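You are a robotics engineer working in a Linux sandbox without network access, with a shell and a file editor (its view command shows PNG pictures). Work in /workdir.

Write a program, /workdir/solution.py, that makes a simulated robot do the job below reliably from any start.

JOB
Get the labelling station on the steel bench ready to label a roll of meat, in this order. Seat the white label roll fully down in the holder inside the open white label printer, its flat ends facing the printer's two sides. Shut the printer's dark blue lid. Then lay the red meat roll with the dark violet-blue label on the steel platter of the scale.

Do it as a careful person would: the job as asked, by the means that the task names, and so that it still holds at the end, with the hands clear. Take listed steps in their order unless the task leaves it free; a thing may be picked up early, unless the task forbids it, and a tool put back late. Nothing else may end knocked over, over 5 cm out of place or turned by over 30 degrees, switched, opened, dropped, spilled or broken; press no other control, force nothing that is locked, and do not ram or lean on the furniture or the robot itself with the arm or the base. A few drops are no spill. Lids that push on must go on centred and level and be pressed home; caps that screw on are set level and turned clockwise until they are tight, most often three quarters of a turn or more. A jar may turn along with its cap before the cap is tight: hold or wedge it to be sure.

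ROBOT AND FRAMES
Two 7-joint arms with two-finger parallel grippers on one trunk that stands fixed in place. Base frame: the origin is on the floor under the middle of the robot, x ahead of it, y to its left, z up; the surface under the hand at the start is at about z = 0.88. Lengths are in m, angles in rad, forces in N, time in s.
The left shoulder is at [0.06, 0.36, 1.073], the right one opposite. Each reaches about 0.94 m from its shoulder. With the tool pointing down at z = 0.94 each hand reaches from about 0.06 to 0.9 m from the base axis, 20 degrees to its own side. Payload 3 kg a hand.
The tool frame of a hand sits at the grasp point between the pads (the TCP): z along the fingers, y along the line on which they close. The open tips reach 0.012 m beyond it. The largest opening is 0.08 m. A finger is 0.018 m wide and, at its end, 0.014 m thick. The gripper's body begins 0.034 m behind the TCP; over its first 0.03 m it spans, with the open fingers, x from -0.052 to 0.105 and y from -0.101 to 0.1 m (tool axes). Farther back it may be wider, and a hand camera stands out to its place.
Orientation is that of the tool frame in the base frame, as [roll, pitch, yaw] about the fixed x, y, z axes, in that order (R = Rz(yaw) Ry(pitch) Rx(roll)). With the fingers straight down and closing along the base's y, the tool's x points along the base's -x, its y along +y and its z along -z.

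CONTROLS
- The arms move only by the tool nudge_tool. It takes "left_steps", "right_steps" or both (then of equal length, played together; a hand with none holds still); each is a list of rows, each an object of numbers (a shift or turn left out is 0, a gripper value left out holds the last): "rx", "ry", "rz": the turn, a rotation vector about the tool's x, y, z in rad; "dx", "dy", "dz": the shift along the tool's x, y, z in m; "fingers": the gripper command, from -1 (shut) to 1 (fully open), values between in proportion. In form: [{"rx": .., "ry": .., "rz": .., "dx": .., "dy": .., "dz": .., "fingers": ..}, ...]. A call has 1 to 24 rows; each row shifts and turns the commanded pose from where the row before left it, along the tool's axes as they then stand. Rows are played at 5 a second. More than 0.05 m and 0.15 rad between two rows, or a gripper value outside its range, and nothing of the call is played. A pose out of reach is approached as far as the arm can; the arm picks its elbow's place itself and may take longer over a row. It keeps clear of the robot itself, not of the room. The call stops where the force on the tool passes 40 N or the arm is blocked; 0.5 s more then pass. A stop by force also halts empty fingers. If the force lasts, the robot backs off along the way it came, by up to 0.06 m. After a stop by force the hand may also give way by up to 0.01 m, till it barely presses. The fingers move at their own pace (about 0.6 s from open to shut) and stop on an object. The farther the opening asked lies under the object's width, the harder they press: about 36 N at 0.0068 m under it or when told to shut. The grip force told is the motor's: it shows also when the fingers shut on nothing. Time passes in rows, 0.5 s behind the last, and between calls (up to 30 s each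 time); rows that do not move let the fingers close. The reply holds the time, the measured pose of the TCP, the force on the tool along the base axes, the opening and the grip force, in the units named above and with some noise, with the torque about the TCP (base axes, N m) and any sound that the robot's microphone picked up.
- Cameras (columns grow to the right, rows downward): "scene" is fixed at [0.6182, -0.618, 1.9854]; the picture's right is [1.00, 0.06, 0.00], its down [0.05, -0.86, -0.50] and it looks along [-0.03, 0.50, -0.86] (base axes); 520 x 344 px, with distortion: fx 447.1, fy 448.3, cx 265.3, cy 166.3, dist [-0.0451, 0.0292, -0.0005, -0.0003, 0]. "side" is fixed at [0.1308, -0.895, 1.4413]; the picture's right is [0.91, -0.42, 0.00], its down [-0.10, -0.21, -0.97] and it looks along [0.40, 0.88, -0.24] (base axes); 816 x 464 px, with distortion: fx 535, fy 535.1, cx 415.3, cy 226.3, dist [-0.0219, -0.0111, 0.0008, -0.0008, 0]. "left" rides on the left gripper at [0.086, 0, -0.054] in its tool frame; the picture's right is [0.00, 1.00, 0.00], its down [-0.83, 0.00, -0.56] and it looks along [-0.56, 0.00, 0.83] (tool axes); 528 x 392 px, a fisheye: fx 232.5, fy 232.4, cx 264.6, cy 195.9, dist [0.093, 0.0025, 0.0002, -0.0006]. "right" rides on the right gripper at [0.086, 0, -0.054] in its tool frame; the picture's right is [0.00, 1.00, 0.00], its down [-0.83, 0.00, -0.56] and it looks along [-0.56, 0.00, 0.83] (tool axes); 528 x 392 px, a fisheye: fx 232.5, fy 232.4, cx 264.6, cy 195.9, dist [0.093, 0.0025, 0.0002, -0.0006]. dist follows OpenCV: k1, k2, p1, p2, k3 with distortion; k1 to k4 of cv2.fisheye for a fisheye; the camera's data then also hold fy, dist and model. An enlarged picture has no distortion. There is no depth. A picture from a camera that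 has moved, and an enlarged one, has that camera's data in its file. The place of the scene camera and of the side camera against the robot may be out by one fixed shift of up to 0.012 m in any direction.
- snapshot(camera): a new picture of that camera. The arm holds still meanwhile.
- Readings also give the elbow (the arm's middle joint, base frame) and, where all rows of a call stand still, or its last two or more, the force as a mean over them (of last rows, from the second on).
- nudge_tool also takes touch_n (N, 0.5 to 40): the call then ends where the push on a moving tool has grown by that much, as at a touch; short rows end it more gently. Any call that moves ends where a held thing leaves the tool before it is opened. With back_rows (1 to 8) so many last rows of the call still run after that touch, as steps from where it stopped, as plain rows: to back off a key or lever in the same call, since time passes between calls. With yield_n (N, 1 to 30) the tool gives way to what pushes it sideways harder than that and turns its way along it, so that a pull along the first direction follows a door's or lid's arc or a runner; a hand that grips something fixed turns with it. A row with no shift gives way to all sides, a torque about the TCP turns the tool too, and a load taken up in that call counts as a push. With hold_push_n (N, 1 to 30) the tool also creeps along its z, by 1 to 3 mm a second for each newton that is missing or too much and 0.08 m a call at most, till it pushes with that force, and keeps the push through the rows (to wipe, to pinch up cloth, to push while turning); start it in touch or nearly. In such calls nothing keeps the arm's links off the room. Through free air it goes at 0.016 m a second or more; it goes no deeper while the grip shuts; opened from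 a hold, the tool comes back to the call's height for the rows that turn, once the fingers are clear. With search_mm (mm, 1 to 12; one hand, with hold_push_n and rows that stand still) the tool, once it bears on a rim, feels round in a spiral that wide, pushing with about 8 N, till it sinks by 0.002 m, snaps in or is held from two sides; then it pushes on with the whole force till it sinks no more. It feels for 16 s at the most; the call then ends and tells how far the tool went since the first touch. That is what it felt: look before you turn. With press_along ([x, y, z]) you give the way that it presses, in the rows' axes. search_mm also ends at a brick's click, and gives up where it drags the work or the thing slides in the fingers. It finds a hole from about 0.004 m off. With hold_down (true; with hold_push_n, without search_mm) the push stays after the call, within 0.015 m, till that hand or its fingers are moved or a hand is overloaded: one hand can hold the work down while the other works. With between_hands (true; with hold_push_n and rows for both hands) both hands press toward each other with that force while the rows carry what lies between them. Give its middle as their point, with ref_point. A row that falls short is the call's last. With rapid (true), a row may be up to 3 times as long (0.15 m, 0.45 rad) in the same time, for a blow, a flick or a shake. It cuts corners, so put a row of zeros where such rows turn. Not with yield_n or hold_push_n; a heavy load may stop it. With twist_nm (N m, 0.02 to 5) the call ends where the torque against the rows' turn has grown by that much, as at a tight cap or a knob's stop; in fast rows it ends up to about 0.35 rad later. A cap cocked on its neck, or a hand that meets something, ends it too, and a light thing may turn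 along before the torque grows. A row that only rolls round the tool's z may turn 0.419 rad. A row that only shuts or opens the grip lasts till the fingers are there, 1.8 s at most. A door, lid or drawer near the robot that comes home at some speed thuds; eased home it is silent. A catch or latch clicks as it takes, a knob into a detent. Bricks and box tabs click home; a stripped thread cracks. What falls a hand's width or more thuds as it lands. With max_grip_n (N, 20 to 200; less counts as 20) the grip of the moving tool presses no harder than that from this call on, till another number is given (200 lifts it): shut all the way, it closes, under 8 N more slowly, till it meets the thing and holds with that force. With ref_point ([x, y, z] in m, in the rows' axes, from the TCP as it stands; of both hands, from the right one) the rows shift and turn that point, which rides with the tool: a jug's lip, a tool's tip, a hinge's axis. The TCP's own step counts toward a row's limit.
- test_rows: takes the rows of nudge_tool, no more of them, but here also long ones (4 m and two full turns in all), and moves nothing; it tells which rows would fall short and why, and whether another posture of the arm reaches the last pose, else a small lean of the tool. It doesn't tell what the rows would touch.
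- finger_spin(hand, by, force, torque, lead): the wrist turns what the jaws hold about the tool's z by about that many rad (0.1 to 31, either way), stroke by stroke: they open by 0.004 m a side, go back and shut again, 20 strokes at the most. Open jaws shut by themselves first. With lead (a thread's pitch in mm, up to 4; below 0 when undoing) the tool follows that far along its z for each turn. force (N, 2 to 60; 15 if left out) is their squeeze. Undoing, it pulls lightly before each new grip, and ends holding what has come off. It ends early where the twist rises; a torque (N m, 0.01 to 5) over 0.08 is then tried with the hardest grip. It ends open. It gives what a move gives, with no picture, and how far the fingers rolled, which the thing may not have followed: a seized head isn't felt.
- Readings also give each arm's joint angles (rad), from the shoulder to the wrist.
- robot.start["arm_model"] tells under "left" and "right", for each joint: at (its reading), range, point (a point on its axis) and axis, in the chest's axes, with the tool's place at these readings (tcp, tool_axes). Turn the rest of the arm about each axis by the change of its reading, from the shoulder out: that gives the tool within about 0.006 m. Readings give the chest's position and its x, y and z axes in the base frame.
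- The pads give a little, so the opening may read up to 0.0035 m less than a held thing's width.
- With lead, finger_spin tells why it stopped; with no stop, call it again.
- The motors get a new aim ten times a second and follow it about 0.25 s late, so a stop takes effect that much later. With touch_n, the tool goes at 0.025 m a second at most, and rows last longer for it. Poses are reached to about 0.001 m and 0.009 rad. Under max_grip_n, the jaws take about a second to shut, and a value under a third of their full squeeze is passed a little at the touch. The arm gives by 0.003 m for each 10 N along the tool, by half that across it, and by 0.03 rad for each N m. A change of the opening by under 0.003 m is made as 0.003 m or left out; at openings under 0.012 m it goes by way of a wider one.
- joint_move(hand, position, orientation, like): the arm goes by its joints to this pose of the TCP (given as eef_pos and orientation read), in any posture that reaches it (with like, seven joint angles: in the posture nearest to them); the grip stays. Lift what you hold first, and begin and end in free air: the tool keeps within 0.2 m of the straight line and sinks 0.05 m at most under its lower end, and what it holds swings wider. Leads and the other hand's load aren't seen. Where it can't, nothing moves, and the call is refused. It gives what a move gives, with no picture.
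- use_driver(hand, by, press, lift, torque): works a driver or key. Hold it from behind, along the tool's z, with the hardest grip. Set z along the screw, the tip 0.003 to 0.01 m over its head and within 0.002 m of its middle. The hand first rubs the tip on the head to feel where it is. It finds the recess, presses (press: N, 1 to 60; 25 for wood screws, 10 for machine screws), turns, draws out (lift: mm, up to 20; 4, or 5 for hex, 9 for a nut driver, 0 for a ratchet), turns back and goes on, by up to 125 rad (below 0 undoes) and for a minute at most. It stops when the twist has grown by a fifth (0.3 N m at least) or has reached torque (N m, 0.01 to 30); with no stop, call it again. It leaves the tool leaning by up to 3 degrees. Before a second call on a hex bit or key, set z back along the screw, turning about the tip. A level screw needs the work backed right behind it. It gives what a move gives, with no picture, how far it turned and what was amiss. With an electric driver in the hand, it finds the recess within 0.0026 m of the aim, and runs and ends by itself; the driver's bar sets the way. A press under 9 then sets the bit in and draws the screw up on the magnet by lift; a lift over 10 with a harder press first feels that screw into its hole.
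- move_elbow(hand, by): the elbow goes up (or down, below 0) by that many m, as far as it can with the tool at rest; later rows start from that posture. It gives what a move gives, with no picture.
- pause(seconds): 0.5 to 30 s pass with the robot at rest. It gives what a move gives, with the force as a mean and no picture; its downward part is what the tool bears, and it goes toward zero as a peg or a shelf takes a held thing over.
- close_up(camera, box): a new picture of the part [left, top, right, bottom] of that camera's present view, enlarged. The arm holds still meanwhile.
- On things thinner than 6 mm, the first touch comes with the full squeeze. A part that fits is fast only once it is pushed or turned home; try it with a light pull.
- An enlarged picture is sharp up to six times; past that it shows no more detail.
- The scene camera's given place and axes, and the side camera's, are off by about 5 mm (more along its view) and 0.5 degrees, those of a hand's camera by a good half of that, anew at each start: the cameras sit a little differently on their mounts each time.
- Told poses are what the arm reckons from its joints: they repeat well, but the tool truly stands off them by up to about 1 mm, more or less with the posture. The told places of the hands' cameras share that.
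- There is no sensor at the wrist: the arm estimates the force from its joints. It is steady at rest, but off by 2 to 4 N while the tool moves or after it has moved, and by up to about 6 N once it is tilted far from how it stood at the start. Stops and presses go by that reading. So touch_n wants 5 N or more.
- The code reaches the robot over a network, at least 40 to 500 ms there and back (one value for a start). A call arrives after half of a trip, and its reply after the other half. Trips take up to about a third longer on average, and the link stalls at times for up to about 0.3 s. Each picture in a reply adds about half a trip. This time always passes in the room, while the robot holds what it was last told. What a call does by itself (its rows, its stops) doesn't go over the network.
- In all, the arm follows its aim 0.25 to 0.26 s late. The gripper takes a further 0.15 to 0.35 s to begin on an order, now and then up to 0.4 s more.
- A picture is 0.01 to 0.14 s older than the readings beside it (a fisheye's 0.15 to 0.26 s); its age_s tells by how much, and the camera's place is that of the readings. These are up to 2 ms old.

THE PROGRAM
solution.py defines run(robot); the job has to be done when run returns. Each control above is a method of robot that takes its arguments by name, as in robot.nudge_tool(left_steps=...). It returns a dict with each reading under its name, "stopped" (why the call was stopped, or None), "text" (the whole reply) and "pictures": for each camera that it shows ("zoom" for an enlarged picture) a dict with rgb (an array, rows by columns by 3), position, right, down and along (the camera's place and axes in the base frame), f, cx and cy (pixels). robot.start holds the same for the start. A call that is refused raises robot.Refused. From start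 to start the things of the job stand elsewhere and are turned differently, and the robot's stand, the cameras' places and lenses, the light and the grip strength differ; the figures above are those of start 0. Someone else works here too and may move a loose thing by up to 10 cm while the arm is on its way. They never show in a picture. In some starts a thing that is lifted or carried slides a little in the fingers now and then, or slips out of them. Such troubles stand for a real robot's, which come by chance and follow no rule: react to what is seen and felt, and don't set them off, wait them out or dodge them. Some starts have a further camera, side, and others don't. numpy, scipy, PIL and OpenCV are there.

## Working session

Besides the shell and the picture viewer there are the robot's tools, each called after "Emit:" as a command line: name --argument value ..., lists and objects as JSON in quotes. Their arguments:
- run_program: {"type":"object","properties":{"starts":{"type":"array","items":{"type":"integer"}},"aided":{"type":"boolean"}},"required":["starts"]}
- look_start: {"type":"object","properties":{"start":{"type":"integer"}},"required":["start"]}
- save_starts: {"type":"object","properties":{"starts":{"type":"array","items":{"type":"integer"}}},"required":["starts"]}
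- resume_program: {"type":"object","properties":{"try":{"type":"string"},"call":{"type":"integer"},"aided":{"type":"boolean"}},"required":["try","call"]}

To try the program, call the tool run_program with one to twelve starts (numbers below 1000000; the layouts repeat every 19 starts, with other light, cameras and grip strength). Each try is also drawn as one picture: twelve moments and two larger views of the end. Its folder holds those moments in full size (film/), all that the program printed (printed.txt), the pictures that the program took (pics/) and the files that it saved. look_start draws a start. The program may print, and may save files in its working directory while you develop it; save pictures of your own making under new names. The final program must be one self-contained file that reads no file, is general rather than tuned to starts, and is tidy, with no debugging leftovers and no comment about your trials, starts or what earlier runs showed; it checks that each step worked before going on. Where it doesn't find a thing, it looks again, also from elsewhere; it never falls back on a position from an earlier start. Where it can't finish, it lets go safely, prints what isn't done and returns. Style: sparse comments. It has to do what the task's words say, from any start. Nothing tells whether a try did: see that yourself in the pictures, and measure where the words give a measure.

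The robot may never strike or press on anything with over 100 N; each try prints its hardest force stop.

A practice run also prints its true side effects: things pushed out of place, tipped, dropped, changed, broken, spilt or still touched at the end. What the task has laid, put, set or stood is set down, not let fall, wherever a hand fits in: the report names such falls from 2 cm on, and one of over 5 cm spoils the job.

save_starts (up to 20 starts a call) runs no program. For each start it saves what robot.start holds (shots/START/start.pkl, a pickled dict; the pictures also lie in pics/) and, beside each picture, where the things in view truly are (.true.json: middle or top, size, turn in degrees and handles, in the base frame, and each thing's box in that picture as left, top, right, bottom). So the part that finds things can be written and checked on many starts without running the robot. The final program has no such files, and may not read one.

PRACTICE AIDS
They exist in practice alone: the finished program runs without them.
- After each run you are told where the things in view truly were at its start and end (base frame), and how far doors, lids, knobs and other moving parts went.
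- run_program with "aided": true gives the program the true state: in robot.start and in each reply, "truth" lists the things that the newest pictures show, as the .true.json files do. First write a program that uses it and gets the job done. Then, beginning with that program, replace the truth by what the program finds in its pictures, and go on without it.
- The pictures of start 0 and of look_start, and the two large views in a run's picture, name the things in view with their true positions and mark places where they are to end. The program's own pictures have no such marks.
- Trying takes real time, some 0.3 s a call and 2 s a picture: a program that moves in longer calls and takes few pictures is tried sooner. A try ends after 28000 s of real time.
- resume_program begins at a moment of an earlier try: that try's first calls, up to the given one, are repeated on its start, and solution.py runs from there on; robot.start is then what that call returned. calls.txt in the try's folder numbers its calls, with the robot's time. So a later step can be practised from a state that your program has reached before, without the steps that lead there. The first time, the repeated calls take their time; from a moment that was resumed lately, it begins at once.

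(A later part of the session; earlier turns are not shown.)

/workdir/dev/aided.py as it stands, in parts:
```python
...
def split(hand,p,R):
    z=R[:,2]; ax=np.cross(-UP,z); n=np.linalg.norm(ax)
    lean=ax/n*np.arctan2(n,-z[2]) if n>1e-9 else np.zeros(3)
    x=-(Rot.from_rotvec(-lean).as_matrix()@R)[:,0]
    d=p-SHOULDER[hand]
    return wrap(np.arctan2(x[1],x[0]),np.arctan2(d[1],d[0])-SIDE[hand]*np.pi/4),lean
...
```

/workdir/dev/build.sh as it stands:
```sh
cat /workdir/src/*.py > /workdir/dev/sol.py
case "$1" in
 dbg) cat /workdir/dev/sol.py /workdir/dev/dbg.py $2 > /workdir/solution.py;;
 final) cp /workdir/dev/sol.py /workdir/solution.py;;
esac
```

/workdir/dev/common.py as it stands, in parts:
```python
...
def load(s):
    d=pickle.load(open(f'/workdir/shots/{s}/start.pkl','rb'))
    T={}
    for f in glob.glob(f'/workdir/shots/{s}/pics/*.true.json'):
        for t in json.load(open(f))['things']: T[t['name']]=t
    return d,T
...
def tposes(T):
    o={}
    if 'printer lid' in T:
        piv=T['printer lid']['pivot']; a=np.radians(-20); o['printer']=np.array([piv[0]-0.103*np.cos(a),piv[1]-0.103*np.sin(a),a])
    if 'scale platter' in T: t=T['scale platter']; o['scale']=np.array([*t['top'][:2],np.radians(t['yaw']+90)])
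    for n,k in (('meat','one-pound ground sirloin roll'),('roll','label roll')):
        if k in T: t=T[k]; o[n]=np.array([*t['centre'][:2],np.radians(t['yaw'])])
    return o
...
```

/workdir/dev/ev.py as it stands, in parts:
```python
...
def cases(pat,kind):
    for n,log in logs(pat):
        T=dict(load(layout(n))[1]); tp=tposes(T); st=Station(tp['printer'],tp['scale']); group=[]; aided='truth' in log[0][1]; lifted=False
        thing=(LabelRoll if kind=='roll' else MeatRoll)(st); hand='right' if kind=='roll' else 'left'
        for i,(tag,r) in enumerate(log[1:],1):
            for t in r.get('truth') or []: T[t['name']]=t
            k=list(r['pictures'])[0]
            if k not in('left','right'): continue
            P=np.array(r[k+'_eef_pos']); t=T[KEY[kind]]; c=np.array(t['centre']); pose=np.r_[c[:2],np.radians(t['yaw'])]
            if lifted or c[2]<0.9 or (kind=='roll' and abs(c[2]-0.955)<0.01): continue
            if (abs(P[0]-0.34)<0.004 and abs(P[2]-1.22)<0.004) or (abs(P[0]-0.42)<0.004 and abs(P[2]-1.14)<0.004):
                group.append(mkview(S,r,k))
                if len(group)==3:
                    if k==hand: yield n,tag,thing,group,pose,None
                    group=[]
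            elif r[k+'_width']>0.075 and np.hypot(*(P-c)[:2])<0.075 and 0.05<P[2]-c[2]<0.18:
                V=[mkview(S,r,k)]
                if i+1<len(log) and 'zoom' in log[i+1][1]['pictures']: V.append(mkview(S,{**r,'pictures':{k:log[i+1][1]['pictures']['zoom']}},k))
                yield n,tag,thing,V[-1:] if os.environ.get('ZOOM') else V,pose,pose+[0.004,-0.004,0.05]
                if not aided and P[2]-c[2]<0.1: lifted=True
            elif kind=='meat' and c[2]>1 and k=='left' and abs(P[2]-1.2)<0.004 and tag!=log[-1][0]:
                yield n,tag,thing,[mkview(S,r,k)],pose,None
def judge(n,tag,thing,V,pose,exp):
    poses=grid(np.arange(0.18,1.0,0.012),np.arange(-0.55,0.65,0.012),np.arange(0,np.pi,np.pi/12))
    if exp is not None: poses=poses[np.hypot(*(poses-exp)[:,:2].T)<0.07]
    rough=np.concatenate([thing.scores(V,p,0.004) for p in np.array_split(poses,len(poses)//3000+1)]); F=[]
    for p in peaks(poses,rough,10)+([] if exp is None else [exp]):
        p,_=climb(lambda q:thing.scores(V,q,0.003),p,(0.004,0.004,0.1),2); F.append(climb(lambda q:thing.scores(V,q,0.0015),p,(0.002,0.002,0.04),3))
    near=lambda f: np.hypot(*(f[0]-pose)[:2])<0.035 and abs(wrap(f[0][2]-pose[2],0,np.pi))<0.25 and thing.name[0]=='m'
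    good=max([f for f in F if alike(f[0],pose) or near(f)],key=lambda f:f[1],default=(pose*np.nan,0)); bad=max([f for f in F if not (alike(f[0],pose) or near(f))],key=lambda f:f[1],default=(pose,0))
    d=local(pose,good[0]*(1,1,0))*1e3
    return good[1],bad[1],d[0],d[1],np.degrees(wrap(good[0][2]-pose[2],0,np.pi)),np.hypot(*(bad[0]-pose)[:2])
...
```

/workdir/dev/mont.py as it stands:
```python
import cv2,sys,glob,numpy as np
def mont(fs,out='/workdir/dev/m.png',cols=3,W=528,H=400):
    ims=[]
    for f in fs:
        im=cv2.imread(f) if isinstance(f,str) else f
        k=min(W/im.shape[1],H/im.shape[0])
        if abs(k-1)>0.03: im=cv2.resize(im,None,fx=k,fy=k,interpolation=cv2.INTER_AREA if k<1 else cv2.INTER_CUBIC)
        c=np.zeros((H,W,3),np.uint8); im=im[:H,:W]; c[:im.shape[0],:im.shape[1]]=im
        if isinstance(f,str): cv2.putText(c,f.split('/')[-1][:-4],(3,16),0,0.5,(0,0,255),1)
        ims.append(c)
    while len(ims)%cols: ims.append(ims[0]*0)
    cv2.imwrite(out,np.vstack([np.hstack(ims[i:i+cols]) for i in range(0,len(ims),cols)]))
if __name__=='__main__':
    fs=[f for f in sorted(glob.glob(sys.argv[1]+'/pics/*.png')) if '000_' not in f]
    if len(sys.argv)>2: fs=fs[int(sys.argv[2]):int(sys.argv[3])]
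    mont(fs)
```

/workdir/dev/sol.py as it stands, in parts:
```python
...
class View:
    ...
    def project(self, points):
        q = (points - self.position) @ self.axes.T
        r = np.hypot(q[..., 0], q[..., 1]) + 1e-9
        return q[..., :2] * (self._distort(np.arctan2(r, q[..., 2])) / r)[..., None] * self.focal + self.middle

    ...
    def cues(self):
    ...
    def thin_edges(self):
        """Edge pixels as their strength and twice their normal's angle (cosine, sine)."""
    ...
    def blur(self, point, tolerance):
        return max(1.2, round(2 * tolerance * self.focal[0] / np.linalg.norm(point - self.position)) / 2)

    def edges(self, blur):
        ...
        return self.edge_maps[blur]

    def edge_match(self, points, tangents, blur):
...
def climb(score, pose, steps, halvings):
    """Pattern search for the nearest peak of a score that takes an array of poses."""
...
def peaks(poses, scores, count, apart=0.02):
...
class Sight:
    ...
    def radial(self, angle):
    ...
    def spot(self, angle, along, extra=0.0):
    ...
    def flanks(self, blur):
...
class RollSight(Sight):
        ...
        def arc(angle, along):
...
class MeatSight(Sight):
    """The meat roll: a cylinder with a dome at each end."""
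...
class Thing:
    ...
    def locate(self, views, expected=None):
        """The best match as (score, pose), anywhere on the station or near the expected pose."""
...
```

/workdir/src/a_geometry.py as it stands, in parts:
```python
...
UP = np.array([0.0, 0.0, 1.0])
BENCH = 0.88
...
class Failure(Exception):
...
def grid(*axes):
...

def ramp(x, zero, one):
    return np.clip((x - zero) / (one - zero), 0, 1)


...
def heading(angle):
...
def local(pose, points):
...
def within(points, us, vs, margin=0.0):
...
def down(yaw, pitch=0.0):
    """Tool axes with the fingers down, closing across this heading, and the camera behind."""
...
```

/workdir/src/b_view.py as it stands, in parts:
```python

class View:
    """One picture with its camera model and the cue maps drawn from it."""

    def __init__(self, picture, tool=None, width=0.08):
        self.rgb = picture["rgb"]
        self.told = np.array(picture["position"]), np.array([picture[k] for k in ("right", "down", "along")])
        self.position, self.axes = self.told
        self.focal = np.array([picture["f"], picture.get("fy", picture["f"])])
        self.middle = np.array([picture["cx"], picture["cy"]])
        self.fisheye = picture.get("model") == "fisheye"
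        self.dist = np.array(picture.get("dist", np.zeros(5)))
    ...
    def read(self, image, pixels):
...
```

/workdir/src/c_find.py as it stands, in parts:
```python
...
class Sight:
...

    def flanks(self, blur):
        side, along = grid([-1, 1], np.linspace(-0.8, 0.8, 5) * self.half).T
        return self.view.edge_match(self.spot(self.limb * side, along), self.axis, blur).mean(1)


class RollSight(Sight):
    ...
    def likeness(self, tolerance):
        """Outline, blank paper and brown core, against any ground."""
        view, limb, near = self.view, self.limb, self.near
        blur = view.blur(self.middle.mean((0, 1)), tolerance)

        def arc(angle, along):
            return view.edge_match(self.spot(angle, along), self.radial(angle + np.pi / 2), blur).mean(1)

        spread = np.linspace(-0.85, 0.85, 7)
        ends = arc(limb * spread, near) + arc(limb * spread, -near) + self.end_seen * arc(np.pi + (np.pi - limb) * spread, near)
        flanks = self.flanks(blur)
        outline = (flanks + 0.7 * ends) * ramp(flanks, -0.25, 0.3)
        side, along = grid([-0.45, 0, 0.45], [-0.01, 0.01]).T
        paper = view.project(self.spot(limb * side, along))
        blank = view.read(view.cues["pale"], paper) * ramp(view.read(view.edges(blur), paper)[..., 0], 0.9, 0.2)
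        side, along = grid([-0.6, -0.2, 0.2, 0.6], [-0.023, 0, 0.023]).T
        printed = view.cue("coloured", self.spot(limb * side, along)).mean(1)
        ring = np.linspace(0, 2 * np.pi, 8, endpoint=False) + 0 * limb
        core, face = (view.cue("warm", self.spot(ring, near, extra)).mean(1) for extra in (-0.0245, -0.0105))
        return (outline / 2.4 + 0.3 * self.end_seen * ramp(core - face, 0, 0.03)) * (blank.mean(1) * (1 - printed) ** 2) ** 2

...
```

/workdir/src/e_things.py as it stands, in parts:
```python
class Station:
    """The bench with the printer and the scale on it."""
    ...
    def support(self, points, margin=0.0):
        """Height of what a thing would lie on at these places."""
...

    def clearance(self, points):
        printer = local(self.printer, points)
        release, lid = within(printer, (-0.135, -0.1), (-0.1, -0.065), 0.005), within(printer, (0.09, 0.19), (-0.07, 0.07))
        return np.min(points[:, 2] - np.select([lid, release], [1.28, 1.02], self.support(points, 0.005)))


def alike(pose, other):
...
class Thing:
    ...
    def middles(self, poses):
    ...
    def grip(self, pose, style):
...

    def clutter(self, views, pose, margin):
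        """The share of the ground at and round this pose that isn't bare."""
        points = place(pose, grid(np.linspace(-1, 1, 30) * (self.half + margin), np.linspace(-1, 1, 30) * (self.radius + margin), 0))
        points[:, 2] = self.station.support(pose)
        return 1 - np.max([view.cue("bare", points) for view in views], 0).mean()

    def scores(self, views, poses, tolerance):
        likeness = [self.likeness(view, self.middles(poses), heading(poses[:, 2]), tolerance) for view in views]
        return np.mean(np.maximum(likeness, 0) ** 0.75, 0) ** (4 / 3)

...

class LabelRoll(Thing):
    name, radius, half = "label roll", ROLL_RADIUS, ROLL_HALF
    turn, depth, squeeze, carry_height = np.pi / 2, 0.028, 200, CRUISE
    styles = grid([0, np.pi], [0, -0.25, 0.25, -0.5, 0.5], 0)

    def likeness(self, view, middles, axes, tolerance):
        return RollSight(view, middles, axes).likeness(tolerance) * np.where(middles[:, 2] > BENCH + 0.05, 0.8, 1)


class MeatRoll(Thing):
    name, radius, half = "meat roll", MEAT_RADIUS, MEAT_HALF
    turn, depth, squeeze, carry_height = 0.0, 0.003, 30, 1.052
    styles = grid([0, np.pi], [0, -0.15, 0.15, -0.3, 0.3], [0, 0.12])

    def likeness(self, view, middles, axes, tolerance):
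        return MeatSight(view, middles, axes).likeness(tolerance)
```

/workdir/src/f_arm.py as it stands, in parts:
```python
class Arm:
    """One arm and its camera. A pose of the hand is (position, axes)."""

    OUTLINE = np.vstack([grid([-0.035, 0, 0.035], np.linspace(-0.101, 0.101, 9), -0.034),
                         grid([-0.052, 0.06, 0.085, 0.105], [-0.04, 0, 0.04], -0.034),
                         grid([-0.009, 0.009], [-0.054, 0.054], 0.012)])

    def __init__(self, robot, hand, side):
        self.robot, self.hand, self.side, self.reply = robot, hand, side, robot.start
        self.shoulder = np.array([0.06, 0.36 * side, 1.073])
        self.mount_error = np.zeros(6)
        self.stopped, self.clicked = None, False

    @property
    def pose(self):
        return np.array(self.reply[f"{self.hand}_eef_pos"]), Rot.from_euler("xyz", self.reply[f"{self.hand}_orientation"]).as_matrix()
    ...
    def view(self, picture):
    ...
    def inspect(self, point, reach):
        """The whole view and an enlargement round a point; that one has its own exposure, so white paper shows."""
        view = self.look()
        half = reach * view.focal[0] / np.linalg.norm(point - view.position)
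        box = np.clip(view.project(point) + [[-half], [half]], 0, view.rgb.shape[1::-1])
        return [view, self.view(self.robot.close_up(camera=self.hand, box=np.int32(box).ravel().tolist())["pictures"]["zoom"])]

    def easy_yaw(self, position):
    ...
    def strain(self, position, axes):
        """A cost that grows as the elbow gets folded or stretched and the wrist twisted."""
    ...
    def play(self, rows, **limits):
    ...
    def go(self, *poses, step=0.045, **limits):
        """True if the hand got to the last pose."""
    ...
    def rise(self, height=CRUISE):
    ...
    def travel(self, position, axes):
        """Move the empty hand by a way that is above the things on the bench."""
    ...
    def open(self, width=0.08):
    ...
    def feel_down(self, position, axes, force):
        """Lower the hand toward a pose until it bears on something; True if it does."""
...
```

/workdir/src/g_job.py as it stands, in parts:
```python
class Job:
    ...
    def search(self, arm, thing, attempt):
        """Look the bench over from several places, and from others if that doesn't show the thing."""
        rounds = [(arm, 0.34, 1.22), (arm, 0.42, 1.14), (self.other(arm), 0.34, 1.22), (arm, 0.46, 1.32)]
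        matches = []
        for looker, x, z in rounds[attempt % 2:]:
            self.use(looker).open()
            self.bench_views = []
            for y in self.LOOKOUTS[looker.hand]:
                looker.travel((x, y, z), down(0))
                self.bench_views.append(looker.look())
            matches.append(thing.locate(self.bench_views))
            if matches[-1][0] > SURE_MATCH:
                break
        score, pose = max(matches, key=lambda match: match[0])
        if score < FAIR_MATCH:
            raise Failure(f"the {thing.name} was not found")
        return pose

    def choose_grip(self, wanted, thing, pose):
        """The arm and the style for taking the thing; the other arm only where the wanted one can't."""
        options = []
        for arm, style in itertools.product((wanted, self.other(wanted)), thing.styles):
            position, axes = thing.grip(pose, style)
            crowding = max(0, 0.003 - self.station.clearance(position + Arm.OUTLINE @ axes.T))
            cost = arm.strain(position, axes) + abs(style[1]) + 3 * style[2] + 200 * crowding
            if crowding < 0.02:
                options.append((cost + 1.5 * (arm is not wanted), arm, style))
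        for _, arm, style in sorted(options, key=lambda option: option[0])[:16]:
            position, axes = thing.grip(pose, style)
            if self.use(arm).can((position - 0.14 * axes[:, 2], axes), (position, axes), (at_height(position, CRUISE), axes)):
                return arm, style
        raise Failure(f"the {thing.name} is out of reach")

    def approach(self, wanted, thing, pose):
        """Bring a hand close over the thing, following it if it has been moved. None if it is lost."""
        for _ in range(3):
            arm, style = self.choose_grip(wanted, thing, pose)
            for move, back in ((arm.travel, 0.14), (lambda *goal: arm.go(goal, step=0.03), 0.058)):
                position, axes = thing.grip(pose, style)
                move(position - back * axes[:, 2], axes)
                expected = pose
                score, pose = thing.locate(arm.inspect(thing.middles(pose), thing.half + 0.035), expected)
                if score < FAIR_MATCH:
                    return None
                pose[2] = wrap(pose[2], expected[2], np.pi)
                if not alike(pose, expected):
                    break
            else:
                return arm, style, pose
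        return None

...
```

View /workdir/dev/m.png

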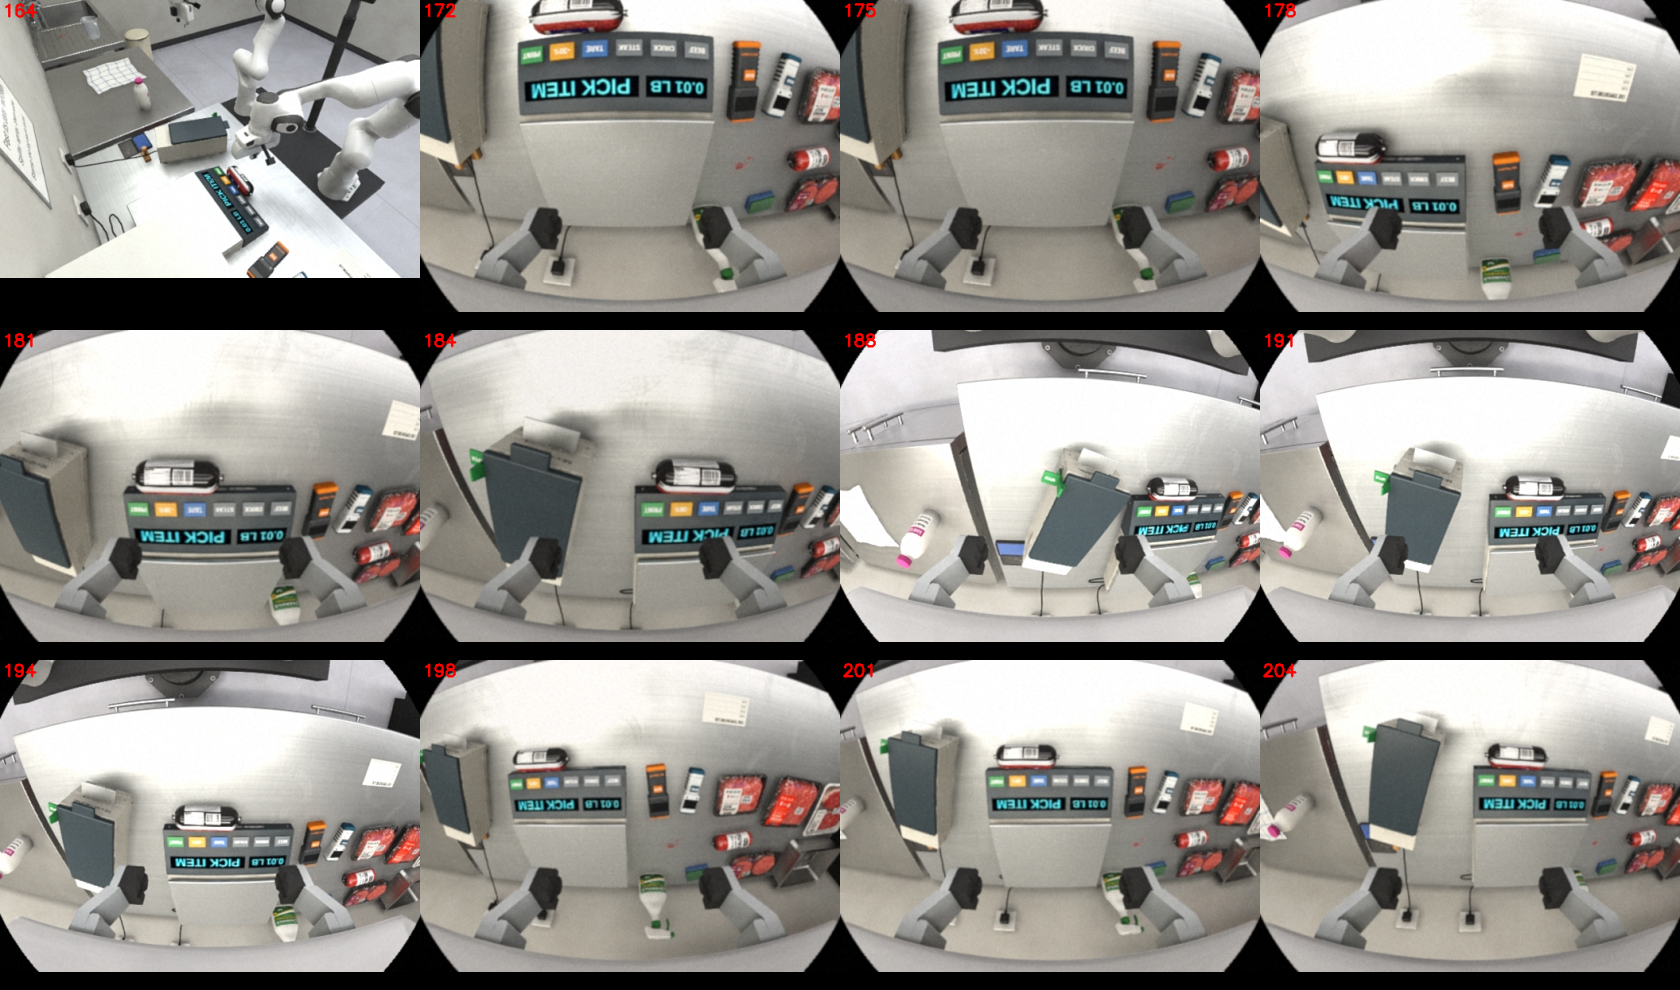

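```bash
cd /workdir && python3 - <<'EOF'
def sub(f,a,b,n=1):
    s=open(f).read(); assert s.count(a)>=1,(f,a); open(f,'w').write(s.replace(a,b))
f='src/f_arm.py'
sub(f,'''    OUTLINE = np.vstack([grid([-0.035, 0, 0.035], np.linspace(-0.101, 0.101, 9), -0.034),
                         grid([-0.052, 0.06, 0.085, 0.105], [-0.04, 0, 0.04], -0.034),
                         grid([-0.009, 0.009], [-0.054, 0.054], 0.012)])

''','')
sub(f,'''        return [view, self.view(self.robot.close_up(camera=self.hand, box=np.int32(box).ravel().tolist())["pictures"]["zoom"])]
''','''        zoom = self.robot.close_up(camera=self.hand, box=np.int32(box).ravel().tolist())["pictures"]["zoom"]
        return [view, self.view(rescaled(zoom, view.focal[0]))]
''')
sub('src/b_view.py','''

class View:''','''

def rescaled(picture, focal):
    k = focal / picture["f"]
    rgb = cv2.resize(picture["rgb"], None, fx=k, fy=k, interpolation=cv2.INTER_AREA)
    return {**picture, "rgb": rgb, "f": focal, "cx": (picture["cx"] + 0.5) * k - 0.5, "cy": (picture["cy"] + 0.5) * k - 0.5}


class View:''')
f='src/e_things.py'
sub(f,'''    def clearance(self, points):
        printer = local(self.printer, points)
        release, lid = within(printer, (-0.135, -0.1), (-0.1, -0.065), 0.005), within(printer, (0.09, 0.19), (-0.07, 0.07))
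        return np.min(points[:, 2] - np.select([lid, release], [1.28, 1.02], self.support(points, 0.005)))
''','''    def crowding(self, position, axes):
        """How far the open hand at this pose would reach into the space kept round the machines."""
        points = position + HAND_OUTLINE @ axes.T
        printer = local(self.printer, points)
        release, lid = within(printer, (-0.135, -0.1), (-0.1, -0.065), 0.005), within(printer, (0.09, 0.19), (-0.07, 0.07))
        return max(0, np.max(np.select([lid, release], [1.28, 1.02], self.support(points, 0.005)) + 0.004 - points[:, 2]))
''')
sub('src/a_geometry.py','''def ramp(''','''HAND_OUTLINE = np.vstack([grid([-0.035, 0, 0.035], np.linspace(-0.101, 0.101, 9), -0.034),
                          grid([-0.052, 0.06, 0.085, 0.105], [-0.04, 0, 0.04], -0.034),
                          grid([-0.011, 0.011], [-0.066, 0.066], -0.02),
                          grid([-0.009, 0.009], [-0.054, -0.04, 0.04, 0.054], 0.012)])


def ramp(''')
f='src/g_job.py'
sub(f,'''            crowding = max(0, 0.003 - self.station.clearance(position + Arm.OUTLINE @ axes.T))
            cost = arm.strain(position, axes) + abs(style[1]) + 3 * style[2] + 200 * crowding
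            if crowding < 0.02:
                options.append((cost + 1.5 * (arm is not wanted), arm, style))
''','''            cost = arm.strain(position, axes) + abs(style[1]) + 3 * style[2] + 1.5 * (arm is not wanted)
            options.append((cost + 10 * thing.cramped(pose, style), arm, style))
''')
sub(f,'''        for _ in range(3):
            arm, style = self.choose_grip(wanted, thing, pose)
''','''        for attempt in range(4):
            arm, style = self.choose_grip(wanted, thing, pose)
            if attempt and thing.cramped(pose, style):
                self.roll_clear(arm, thing, pose)
                break
''')
sub(f,'''                if not alike(pose, expected):
                    break''','''                if not alike(pose, expected) or thing.cramped(pose, style):
                    break''')
sub(f,'''    def approach(self''','''    def roll_clear(self, arm, thing, pose):
        """Roll the thing away from the printer or the scale under the fingertips, to make room for a grip."""
        ways = heading(pose[2] + np.array([-np.pi, np.pi]) / 2)
        way = min(ways, key=lambda way: (self.station.support(pose + 0.07 * way, 0.01), way[0]))
        start = thing.middles(pose) + (thing.radius + 0.012) * UP - 0.014 * way
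        axes = min((down(pose[2] + flip) for flip in (0, np.pi)), key=lambda axes: arm.strain(start, axes))
        if self.station.crowding(start, axes):
            raise Failure(f"there is no room for the hand at the {thing.name}")
        arm.rise()
        arm.play([{"fingers": -0.65}, {}, {}])
        arm.travel(start + 0.03 * UP, axes)
        if arm.feel_down(start, axes, 7):
            arm.go((arm.pose[0] + 0.056 * way, axes), step=0.004, hold_push_n=8)
        arm.go((arm.pose[0] + 0.03 * UP, axes), step=0.005)
        arm.open()

    def approach(self''')
sub(f,"(arm, 0.46, 1.32)]","(arm, 0.44, 1.29)]")
sub('src/e_things.py','''    def clutter(self''','''    def cramped(self, pose, style):
        return self.station.crowding(*self.grip(pose, style)) > 0

    def clutter(self''')
sub('dev/ev.py',"k:log[i+1][1]['pictures']['zoom']}","k:rescaled(log[i+1][1]['pictures']['zoom'],float(os.environ.get('K',1))*V[0].focal[0])}")
EOF
sh dev/build.sh && cat > dev/t15.py <<'EOF'
import sys; sys.path.insert(0,'/workdir/dev')
from common import *; from sol import *
class R: start={}
rng=np.random.default_rng(0)
for s in range(19):
    tp=tposes(load(s)[1]); st=Station(tp['printer'],tp['scale']); out=[]
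    for th,k,arms in ((LabelRoll(st),'roll',(Arm(R,'right',-1),Arm(R,'left',1))),(MeatRoll(st),'meat',(Arm(R,'left',1),Arm(R,'right',-1)))):
        bad=0;oth=0;cs=[]
        for i in range(30):
            p=tp[k]+rng.normal(size=3)*[0.004,0.004,0.03]*(i>0)
            o=min(((a.strain(*th.grip(p,y))+abs(y[1])+3*y[2]+1.5*j+10*th.cramped(p,y),j,tuple(y)) for j,a in enumerate(arms) for y in th.styles))
            bad+=o[0]>=10; oth+=o[1]; cs.append(o)
        out.append('%s %s cost %.1f style %s cramped %d other %d'%(k,tp[k].round(2),cs[0][0],np.round(cs[0][2],2),bad,oth))
    print(s,*out)
EOF
python3 dev/t15.py; for k in 0.8 1 1.3; do K=$k ZOOM=1 LOW=0.5 python3 dev/ev.py roll '013*' | grep hover | grep -v "true 0.[6-9].*false at 0.0[012]"; done
```

```text
0 roll [ 0.4  -0.1   1.47] cost 0.2 style [3.14 0.   0.  ] cramped 0 other 0 meat [ 0.26  0.26 -1.27] cost 1.2 style [ 0.   -0.3   0.12] cramped 0 other 0
1 roll [ 0.3  -0.14  2.88] cost 0.0 style [3.14 0.   0.  ] cramped 0 other 0 meat [ 0.39  0.26 -3.07] cost 0.1 style [3.14 0.   0.  ] cramped 0 other 0
2 roll [ 0.3  -0.01  2.2 ] cost 0.1 style [3.14 0.   0.  ] cramped 0 other 0 meat [0.3  0.14 1.54] cost 0.0 style [3.14 0.   0.  ] cramped 0 other 0
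3 roll [0.44 0.07 0.54] cost 0.0 style [0. 0. 0.] cramped 0 other 0 meat [ 0.44  0.39 -1.31] cost 0.0 style [0. 0. 0.] cramped 0 other 0
4 roll [0.42 0.   2.71] cost 0.0 style [3.14 0.   0.  ] cramped 0 other 0 meat [ 0.39  0.38 -0.63] cost 0.0 style [0. 0. 0.] cramped 0 other 0
5 roll [0.43 0.07 2.01] cost 0.1 style [3.14 0.   0.  ] cramped 0 other 0 meat [0.33 0.28 2.51] cost 0.5 style [3.14 0.3  0.  ] cramped 0 other 0
6 roll [ 0.36 -0.04  1.03] cost 0.3 style [ 0.   -0.25  0.  ] cramped 0 other 0 meat [0.36 0.22 0.42] cost 0.2 style [3.14 0.   0.  ] cramped 0 other 0
7 roll [0.42 0.05 2.36] cost 0.1 style [3.14 0.   0.  ] cramped 0 other 0 meat [0.35 0.23 0.37] cost 0.3 style [0. 0. 0.] cramped 0 other 0
8 roll [0.4  0.25 1.64] cost 0.2 style [0. 0. 0.] cramped 0 other 0 meat [ 0.34  0.4  -1.87] cost 0.4 style [ 0.  -0.3  0. ] cramped 0 other 0
9 roll [ 0.32  0.   -0.59] cost 0.1 style [0. 0. 0.] cramped 0 other 0 meat [0.27 0.28 2.15] cost 1.4 style [3.14 0.3  0.12] cramped 0 other 8
10 roll [ 0.52  0.03 -0.05] cost 0.3 style [ 0.   -0.25  0.  ] cramped 0 other 0 meat [ 0.49  0.25 -1.22] cost 0.0 style [0. 0. 0.] cramped 0 other 0
11 roll [0.38 0.   2.3 ] cost 0.1 style [3.14 0.   0.  ] cramped 0 other 0 meat [ 0.43  0.25 -2.25] cost 0.1 style [0. 0. 0.] cramped 0 other 0
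12 roll [0.4  0.05 3.02] cost 0.0 style [3.14 0.   0.  ] cramped 0 other 0 meat [ 0.32  0.3  -2.32] cost 0.5 style [ 0.  -0.3  0. ] cramped 0 other 0
13 roll [0.29 0.04 1.71] cost 0.2 style [0. 0. 0.] cramped 0 other 0 meat [ 0.38  0.43 -1.55] cost 0.1 style [0. 0. 0.] cramped 0 other 0
14 roll [ 0.34  0.11 -2.06] cost 0.1 style [3.14 0.   0.  ] cramped 0 other 0 meat [ 0.37  0.28 -1.61] cost 0.0 style [0. 0. 0.] cramped 0 other 0
15 roll [0.43 0.   3.04] cost 0.5 style [3.14 0.5  0.  ] cramped 0 other 0 meat [ 0.42  0.33 -0.7 ] cost 0.0 style [0. 0. 0.] cramped 0 other 0
16 roll [0.28 0.12 1.69] cost 0.2 style [0. 0. 0.] cramped 0 other 0 meat [0.28 0.35 1.68] cost 1.2 style [3.14 0.3  0.  ] cramped 0 other 0
17 roll [ 0.35 -0.06  2.36] cost 0.1 style [3.14 0.   0.  ] cramped 0 other 0 meat [ 0.47  0.27 -3.07] cost 0.1 style [3.14 0.   0.  ] cramped 0 other 0
18 roll [0.44 0.07 1.4 ] cost 0.2 style [0. 0. 0.] cramped 0 other 0 meat [0.32 0.26 2.48] cost 0.5 style [3.14 0.15 0.12] cramped 0 other 0
013_start39 32 hover true 0.54 false 0.40 err -0 -2 -0 (false at 0.00)
013_start39 36 hover true 0.40 false 0.35 err 2 -2 -1 (false at 0.01)
013_start39 82 hover true 0.57 false 0.50 err -0 -2 -0 (false at 0.01)
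013_start39 86 hover true 0.42 false 0.30 err -1 -6 -1 (false at 0.03)
013_start40 32 hover true 0.51 false 0.47 err 1 -2 1 (false at 0.01)
013_start40 36 hover true 0.38 false 0.40 err 2 6 -3 (false at 0.01)
hover 12 true min/med 0.38 0.55 false med/max 0.38 0.50 err mean [-0.   1.  -0.2] sd [1.2 3.5 1.1]
013_start39 36 hover true 0.45 false 0.38 err 3 2 5 (false at 0.02)
013_start39 82 hover true 0.57 false 0.56 err 0 -1 -0 (false at 0.01)
013_start39 86 hover true 0.48 false 0.32 err -2 -6 -0 (false at 0.02)
013_start40 36 hover true 0.42 false 0.49 err 1 3 -3 (false at 0.01)
hover 12 true min/med 0.42 0.61 false med/max 0.41 0.56 err mean [-0.1  1.2 -0.1] sd [1.1 3.  1.8]
013_start39 36 hover true 0.45 false 0.43 err -2 -1 -2 (false at 0.00)
013_start39 86 hover true 0.49 false 0.38 err -1 -6 -1 (false at 0.00)
hover 12 true min/med 0.45 0.63 false med/max 0.45 0.57 err mean [-0.3  0.5 -0.3] sd [0.9 3.2 0.8]
```

```bash
cd /workdir && cat > dev/t14.py <<'EOF'
import sys,os; sys.path.insert(0,'/workdir/dev'); os.environ['K']='1.3'
from ev import *
from mont import mont
ims=[]
for n,tag in (('013_start39',36),('013_start40',36),('013_start48',36),('013_start39',32)):
    for c in cases(n,'roll'):
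        if c[1]!=tag: continue
        v=c[3][1]; th=c[2]; sc,p=th.locate([v],c[4]); s=RollSight(v,th.middles(p[None]),heading(p[None,2])); b=v.blur(s.middle[0,0],0.0015)
        sp=np.linspace(-0.85,0.85,7); arc=lambda a,l: v.edge_match(s.spot(a,l),s.radial(a+np.pi/2),b).mean()
        side,al=grid([-0.45,0,0.45],[-0.01,0.01]).T; pp=v.project(s.spot(s.limb*side,al))
        print(n,tag,'%.2f blur %.1f flanks %.2f arcs %.2f %.2f pale %.2f edge %.2f'%(sc,b,s.flanks(b)[0],arc(s.limb*sp,s.near),arc(s.limb*sp,-s.near),v.read(v.cues['pale'],pp).mean(),v.read(v.edges(b),pp)[...,0].mean()),v.rgb.shape)
        g=v.rgb[:,:,::-1].copy(); e=np.uint8(np.dstack([v.thin_edges[...,0]]*3)*255)
        for l in (s.near,-s.near):
            for x in v.project(s.spot(s.limb*np.linspace(-1,1,9),l))[0]: cv2.circle(e,tuple(int(round(i)) for i in x),1,(0,0,255),-1)
        ims+=[g,e]
mont(ims,cols=4,W=380,H=380)
EOF
python3 dev/t14.py
```

```text
013_start39 36 0.45 blur 2.5 flanks 0.48 arcs -0.07 0.94 pale 1.00 edge 0.05 (271, 271, 3)
013_start40 36 0.60 blur 2.5 flanks 0.78 arcs 0.91 0.58 pale 1.00 edge 0.18 (262, 262, 3)
013_start48 36 0.72 blur 3.0 flanks 0.93 arcs 0.74 0.88 pale 1.00 edge 0.19 (266, 266, 3)
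013_start39 32 0.68 blur 2.0 flanks 0.88 arcs 0.51 0.57 pale 1.00 edge 0.06 (187, 187, 3)
```

View /workdir/dev/m.png

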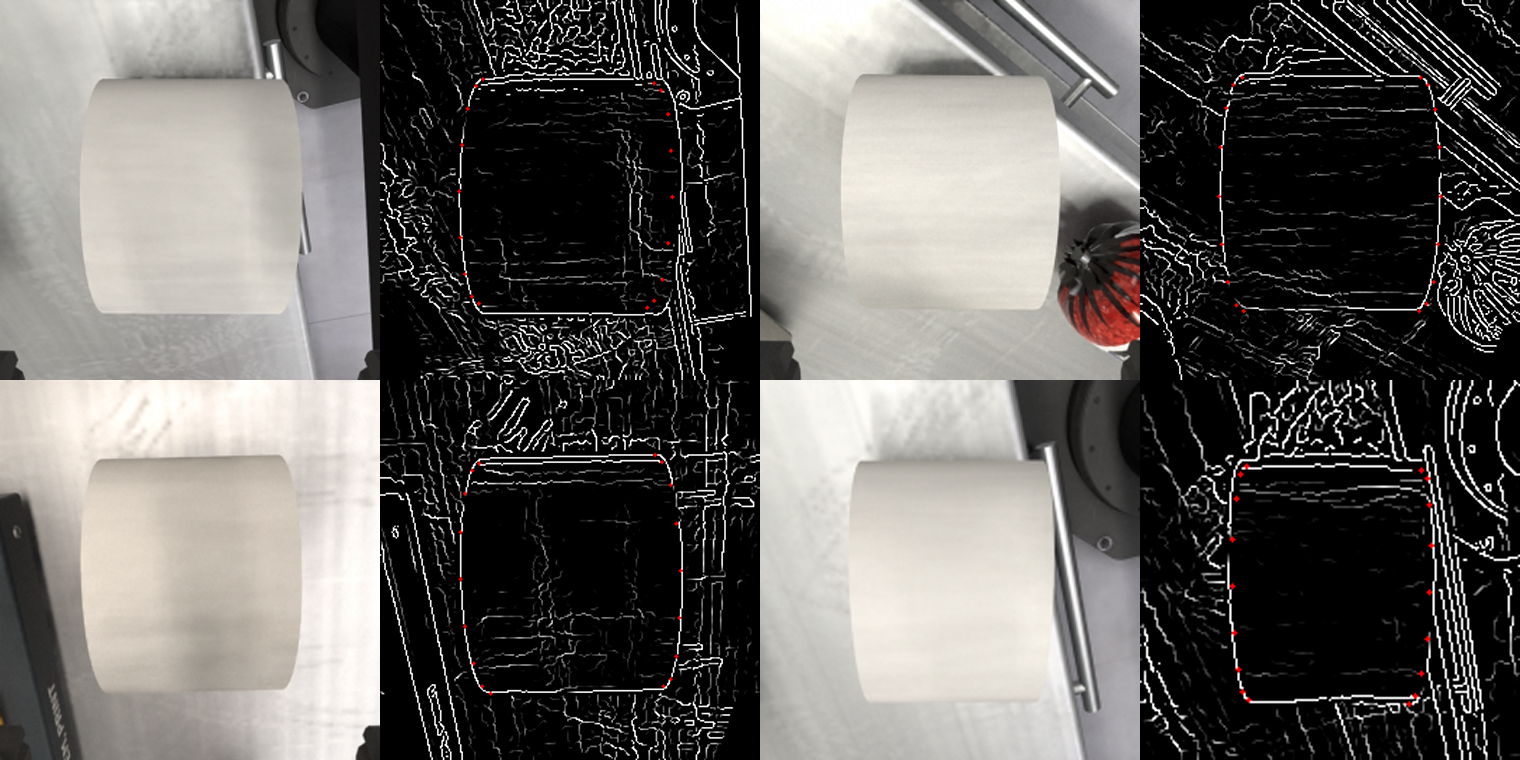

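```bash
cd /workdir && for t in 0.0015 0.002 0.0025; do sed "s/0\.0015/$t/g" dev/ev.py > dev/ev2.py; echo tol $t; K=1.3 LOW=0 python3 dev/ev2.py roll '013*' | grep "min/med";  K=1.3 LOW=0 python3 dev/ev2.py roll '011*' '010*' '009*' | grep "min/med"; done
```

```text
tol 0.0015
wide3 6 true min/med 0.24 0.53 false med/max 0.28 0.40 err mean [1.4 0.7 0.3] sd [1.6 1.8 0.6]
hover 12 true min/med 0.43 0.56 false med/max 0.42 0.58 err mean [-0.   0.4 -0.4] sd [1.  2.9 1.2]
wide3 23 true min/med 0.27 0.85 false med/max 0.30 0.38 err mean [0.2 1.7 0.3] sd [3.3 2.2 1.4]
hover 47 true min/med 0.37 0.66 false med/max 0.45 0.59 err mean [-0.1  0.7  0.1] sd [2.2 2.7 1.6]
tol 0.002
wide3 6 true min/med 0.24 0.54 false med/max 0.29 0.40 err mean [1.5 0.7 0.5] sd [1.4 1.9 0.6]
hover 12 true min/med 0.43 0.54 false med/max 0.44 0.61 err mean [-0.2  1.  -0.4] sd [0.9 3.1 1. ]
wide3 23 true min/med 0.28 0.89 false med/max 0.30 0.38 err mean [0.1 1.7 0.2] sd [3.4 2.2 1.4]
hover 47 true min/med 0.37 0.65 false med/max 0.47 0.66 err mean [-0.   0.6  0.5] sd [2.1 3.2 1.9]
tol 0.0025
wide3 6 true min/med 0.25 0.56 false med/max 0.29 0.42 err mean [1.4 0.7 0.4] sd [1.3 2.  0.6]
hover 12 true min/med 0.40 0.52 false med/max 0.45 0.62 err mean [0.1 1.5 0.3] sd [0.9 3.2 2.2]
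wide3 23 true min/med 0.27 0.89 false med/max 0.31 0.39 err mean [0.2 1.8 0.2] sd [3.4 2.2 1.4]
hover 47 true min/med 0.27 0.63 false med/max 0.50 0.69 err mean [-0.   0.5  0.4] sd [2.1 3.5 2.2]
```

```bash
cd /workdir && python3 - <<'EOF'
def sub(f,a,b,n=1):
    s=open(f).read(); assert s.count(a)>=1,(f,a); open(f,'w').write(s.replace(a,b))
f='src/e_things.py'
s=open(f).read(); i=s.index("    def scores("); j=s.index("class LabelRoll")
s=s[:i]+'''    def scores(self, views, poses, tolerance, nearer=0.0):
        """With nearer, the thing is taken to be that share closer to the cameras than their told places make it."""
        middles, axes = self.middles(poses), heading(poses[:, 2])
        likeness = [self.likeness(view, middles + nearer * (view.position - middles), axes, tolerance) for view in views]
        return np.mean(np.maximum(likeness, 0) ** 0.75, 0) ** (4 / 3) * np.where(middles[:, 2] > BENCH + 0.05, 0.8, 1)

    def refine(self, views, pose):
        pose, _ = climb(lambda p: self.scores(views, p, 0.003), pose, (0.004, 0.004, 0.1), 2)
        state, score = climb(lambda p: self.scores(views, p[:, :3], 0.0015, np.clip(p[:, 3:], -0.04, 0.04)),
                             np.r_[pose, 0], (0.002, 0.002, 0.04, 0.02), 3)
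        return score, state[:3]

    def locate(self, views, expected=None):
        """The best match as (score, pose), anywhere on the station or near the expected pose."""
        poses = grid(np.arange(0.18, 1.0, 0.012), np.arange(-0.55, 0.65, 0.012), np.arange(0, np.pi, np.pi / 12))
        if expected is not None:
            poses = poses[np.hypot(*(poses - expected)[:, :2].T) < 0.07]
        rough = np.concatenate([self.scores(views, part, 0.004) for part in np.array_split(poses, len(poses) // 3000 + 1)])
        matches = [self.refine(views, pose) for pose in peaks(poses, rough, 10)]
        if expected is not None:
            matches = [(score * (1 if alike(pose, expected) else 0.8), pose) for score, pose in matches + [self.refine(views, expected)]]
        return max(matches, key=lambda match: match[0])


'''+s[j:]
s=s.replace("self.likeness(view, middles + nearer * (view.position - middles), axes, tolerance)","self.sight(view, middles + nearer * (view.position - middles), axes).likeness(tolerance)")
s=s.replace('''
    def likeness(self, view, middles, axes, tolerance):
        return RollSight(view, middles, axes).likeness(tolerance) * np.where(middles[:, 2] > BENCH + 0.05, 0.8, 1)
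''','').replace('''
    def likeness(self, view, middles, axes, tolerance):
        return MeatSight(view, middles, axes).likeness(tolerance)
''','')
s=s.replace('name, radius, half = "label roll",','name, sight, radius, half = "label roll", RollSight,').replace('name, radius, half = "meat roll",','name, sight, radius, half = "meat roll", MeatSight,')
open(f,'w').write(s)
sub('src/f_arm.py','rescaled(zoom, view.focal[0])','rescaled(zoom, 1.2 * view.focal[0])')
sub('dev/ev.py',"        p,_=climb(lambda q:thing.scores(V,q,0.003),p,(0.004,0.004,0.1),2); F.append(climb(lambda q:thing.scores(V,q,0.0015),p,(0.002,0.002,0.04),3))","        F.append(thing.refine(V,p)[::-1])")
sub('dev/ev.py',"os.environ.get('K',1)","os.environ.get('K',1.2)")
EOF
sh dev/build.sh; LOW=0 python3 dev/ev.py roll '013*' | grep "min/med";  LOW=0 python3 dev/ev.py roll '011*' '010*' '009*' | grep "min/med"; LOW=0.4 python3 dev/ev.py meat '013_start39' '013_start48' '011*' | tail
```

```text
wide3 6 true min/med 0.24 0.54 false med/max 0.29 0.41 err mean [ 1.8  1.  -0.2] sd [1.6 2.1 0.6]
hover 12 true min/med 0.50 0.63 false med/max 0.43 0.59 err mean [ 0.2  1.4 -0.2] sd [0.7 2.1 0.8]
wide3 23 true min/med 0.28 0.85 false med/max 0.31 0.39 err mean [0.2 1.7 0.1] sd [3.3 2.2 1. ]
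hover 47 true min/med 0.38 0.75 false med/max 0.48 0.63 err mean [ 0.   0.6 -0.1] sd [2.1 2.7 1.2]
wide3 16 true min/med 0.50 0.66 false med/max 0.11 0.19 err mean [-0.1 -0.   0.4] sd [2.6 2.7 0.9]
hover 22 true min/med 0.62 0.71 false med/max 0.14 0.24 err mean [ 1.  -0.8 -0.2] sd [1.7 2.3 0.5]
wide1 4 true min/med 0.54 0.57 false med/max 0.25 0.28 err mean [ 0.9 -2.1  0.5] sd [3.4 3.  0.2]
59s
```

```bash
cd /workdir && cat > dev/t16.py <<'EOF'
import sys,os; sys.path.insert(0,'/workdir/dev')
from ev import *
def one(n):
    out=[]
    for n,tag,th,V,pose,exp in cases(n,'roll'):
        if exp is not None: continue
        poses=grid(np.arange(0.18,1.0,0.012),np.arange(-0.55,0.65,0.012),np.arange(0,np.pi,np.pi/12))
        poses=poses[np.hypot(*(poses-pose)[:,:2].T)>0.07]
        rough=np.concatenate([th.scores(V,p,0.004) for p in np.array_split(poses,len(poses)//3000+1)])
        F=sorted([th.refine(V,p) for p in peaks(poses,rough,10)],key=lambda m:-m[0])
        out.append('%s %s true %.2f | '%(n,tag,th.refine(V,pose)[0])+' '.join('%.2f@%s'%(s,p.round(2)) for s,p in F[:2]))
    return out
if __name__=='__main__':
    from multiprocessing import Pool
    names=[f.split('/')[-2] for pat in sys.argv[1:] for f in sorted(glob.glob(f'/workdir/runs/{pat}/log.pkl'))]
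    for o in Pool().imap(one,names):
        for l in o: print(l)
EOF
python3 dev/t16.py '013*' '010*' '009*' '011_start4[458]'
```

```text
013_start39 28 true 0.48 | 0.33@[ 0.3  -0.3   1.51] 0.31@[ 0.3  -0.27  1.57]
013_start39 58 true 0.24 | 0.18@[ 0.51 -0.28  2.74] 0.18@[ 0.52 -0.27  1.33]
013_start40 28 true 0.60 | 0.41@[ 0.42 -0.39  1.67] 0.41@[ 0.42 -0.39  1.67]
013_start40 68 true 0.41 | 0.22@[ 0.52 -0.21  2.74] 0.19@[0.47 0.2  1.58]
013_start48 28 true 1.01 | 0.31@[ 0.24 -0.05  1.57] 0.29@[ 0.35 -0.26  1.56]
013_start48 142 true 0.89 | 0.27@[ 0.36 -0.17  1.58] 0.26@[ 0.58 -0.28  2.72]
010_start103 28 true 0.96 | 0.36@[ 0.3  -0.28  1.52] 0.36@[ 0.3  -0.28  1.52]
010_start106 28 true 0.82 | 0.28@[ 0.3  -0.31  1.56] 0.27@[ 0.3  -0.29  1.58]
010_start107 28 true 0.97 | 0.30@[ 0.26 -0.26  1.55] 0.30@[ 0.26 -0.26  1.55]
010_start108 28 true 0.95 | 0.32@[ 0.26 -0.28  1.54] 0.26@[ 0.26 -0.23  1.57]
010_start109 28 true 0.93 | 0.31@[ 0.41 -0.39  1.7 ] 0.30@[ 0.3  -0.22  1.56]
010_start110 28 true 1.09 | 0.34@[ 0.3  -0.27  1.52] 0.34@[ 0.3  -0.27  1.52]
010_start112 28 true 0.76 | 0.31@[ 0.24 -0.06  1.58] 0.28@[ 0.34 -0.31  1.56]
010_start113 28 true 0.89 | 0.32@[ 0.29 -0.31  1.52] 0.29@[ 0.29 -0.28  1.51]
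009_start19 28 true 0.89 | 0.27@[ 0.26 -0.28  1.59] 0.27@[ 0.25 -0.16  1.57]
009_start22 28 true 0.94 | 0.28@[ 0.3  -0.26  1.57] 0.25@[ 0.3  -0.23  1.56]
009_start28 28 true 0.85 | 0.29@[ 0.26 -0.28  1.55] 0.27@[ 0.26 -0.26  1.57]
009_start35 28 true 0.73 | 0.29@[ 0.26 -0.27  1.55] 0.28@[ 0.26 -0.25  1.57]
011_start44 28 true 0.76 | 0.27@[ 0.26 -0.01  1.56] 0.25@[ 0.26 -0.27  1.58]
011_start45 28 true 0.90 | 0.33@[ 0.26 -0.28  1.57] 0.33@[ 0.26 -0.28  1.57]
011_start45 62 true 0.84 | 0.20@[ 0.46 -0.24  2.81] 0.15@[ 0.6  -0.07  2.87]
011_start48 28 true 0.98 | 0.30@[ 0.24 -0.05  1.58] 0.26@[ 0.34 -0.29  1.54]
```

```bash
cd /workdir && python3 - <<'EOF'
def sub(f,a,b,n=1):
    s=open(f).read(); assert s.count(a)>=1,(f,a); open(f,'w').write(s.replace(a,b))
f='src/c_find.py'
sub(f,'''    def flanks(self, blur):
        side, along = grid([-1, 1], np.linspace(-0.8, 0.8, 5) * self.half).T
''','''    def flanks(self, blur, shares=(-0.8, -0.4, 0, 0.4, 0.8)):
        side, along = (grid([-1, 1], shares) * (1, self.half)).T
''')
sub(f,'''        flanks = self.flanks(blur)
        outline = (flanks + 0.7 * ends) * ramp(flanks, -0.25, 0.3)
''','''        flanks, running_on = self.flanks(blur), self.flanks(blur, (-1.9, -1.4, 1.4, 1.9))
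        outline = (flanks + 0.7 * ends) * ramp(flanks - np.maximum(running_on, 0), -0.2, 0.35)
''')
EOF
sh dev/build.sh; python3 dev/t16.py '013*' '010*' '009*' '011_start4[458]'; LOW=0 python3 dev/ev.py roll '013*' '011*' '010*' | grep "min/med"
```

```text
013_start39 28 true 0.47 | 0.27@[ 0.3  -0.27  1.46] 0.24@[ 0.3  -0.27  1.68]
013_start39 58 true 0.23 | 0.16@[ 0.52 -0.27  1.16] 0.15@[ 0.51 -0.28  2.74]
013_start40 28 true 0.59 | 0.39@[ 0.42 -0.39  1.68] 0.39@[ 0.42 -0.39  1.69]
013_start40 68 true 0.41 | 0.15@[ 0.52 -0.2   1.29] 0.15@[0.57 0.   3.04]
013_start48 28 true 1.01 | 0.26@[ 0.46 -0.48  2.91] 0.26@[ 0.24 -0.05  1.7 ]
013_start48 142 true 0.89 | 0.19@[ 0.58 -0.28  2.71] 0.17@[ 0.36 -0.28  1.48]
010_start103 28 true 0.96 | 0.27@[ 0.3  -0.28  1.7 ] 0.27@[ 0.3  -0.28  1.7 ]
010_start106 28 true 0.82 | 0.23@[ 0.32 -0.49  3.02] 0.22@[ 0.3  -0.3   1.44]
010_start107 28 true 0.97 | 0.27@[ 0.26 -0.27  1.47] 0.25@[ 0.26 -0.27  1.68]
010_start108 28 true 0.95 | 0.19@[ 0.26 -0.07  1.69] 0.18@[ 0.26 -0.06  1.73]
010_start109 28 true 0.93 | 0.30@[ 0.41 -0.39  1.7 ] 0.26@[ 0.3  -0.22  1.69]
010_start110 28 true 1.09 | 0.29@[ 0.3  -0.27  1.47] 0.29@[ 0.3  -0.27  1.47]
010_start112 28 true 0.76 | 0.25@[ 0.24 -0.06  1.43] 0.25@[ 0.24 -0.06  1.43]
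010_start113 28 true 0.89 | 0.23@[ 0.32 -0.5   3.02] 0.16@[ 0.6  -0.53  2.8 ]
009_start19 28 true 0.89 | 0.22@[ 0.26 -0.17  1.46] 0.21@[ 0.46 -0.39  2.68]
009_start22 28 true 0.94 | 0.22@[ 0.3  -0.26  1.44] 0.20@[ 0.3  -0.22  1.45]
009_start28 28 true 0.85 | 0.25@[ 0.26 -0.28  1.46] 0.25@[ 0.26 -0.28  1.46]
009_start35 28 true 0.73 | 0.26@[ 0.26 -0.26  1.46] 0.22@[0.33 0.32 0.64]
011_start44 28 true 0.76 | 0.20@[ 0.26 -0.05  1.67] 0.19@[ 0.26 -0.18  1.63]
011_start45 28 true 0.90 | 0.21@[ 0.25 -0.03  1.74] 0.20@[ 0.25 -0.05  1.73]
011_start45 62 true 0.84 | 0.16@[ 0.46 -0.24  2.72] 0.15@[ 0.46 -0.28  2.89]
011_start48 28 true 0.98 | 0.25@[ 0.46 -0.43  1.71] 0.24@[ 0.46 -0.48  2.92]
wide3 25 true min/med 0.23 0.82 false med/max 0.27 0.39 err mean [0.7 1.9 0.2] sd [2.8 2.1 0.9]
hover 51 true min/med 0.38 0.69 false med/max 0.46 0.63 err mean [-0.2  0.7 -0.1] sd [1.8 2.7 1.2]
```

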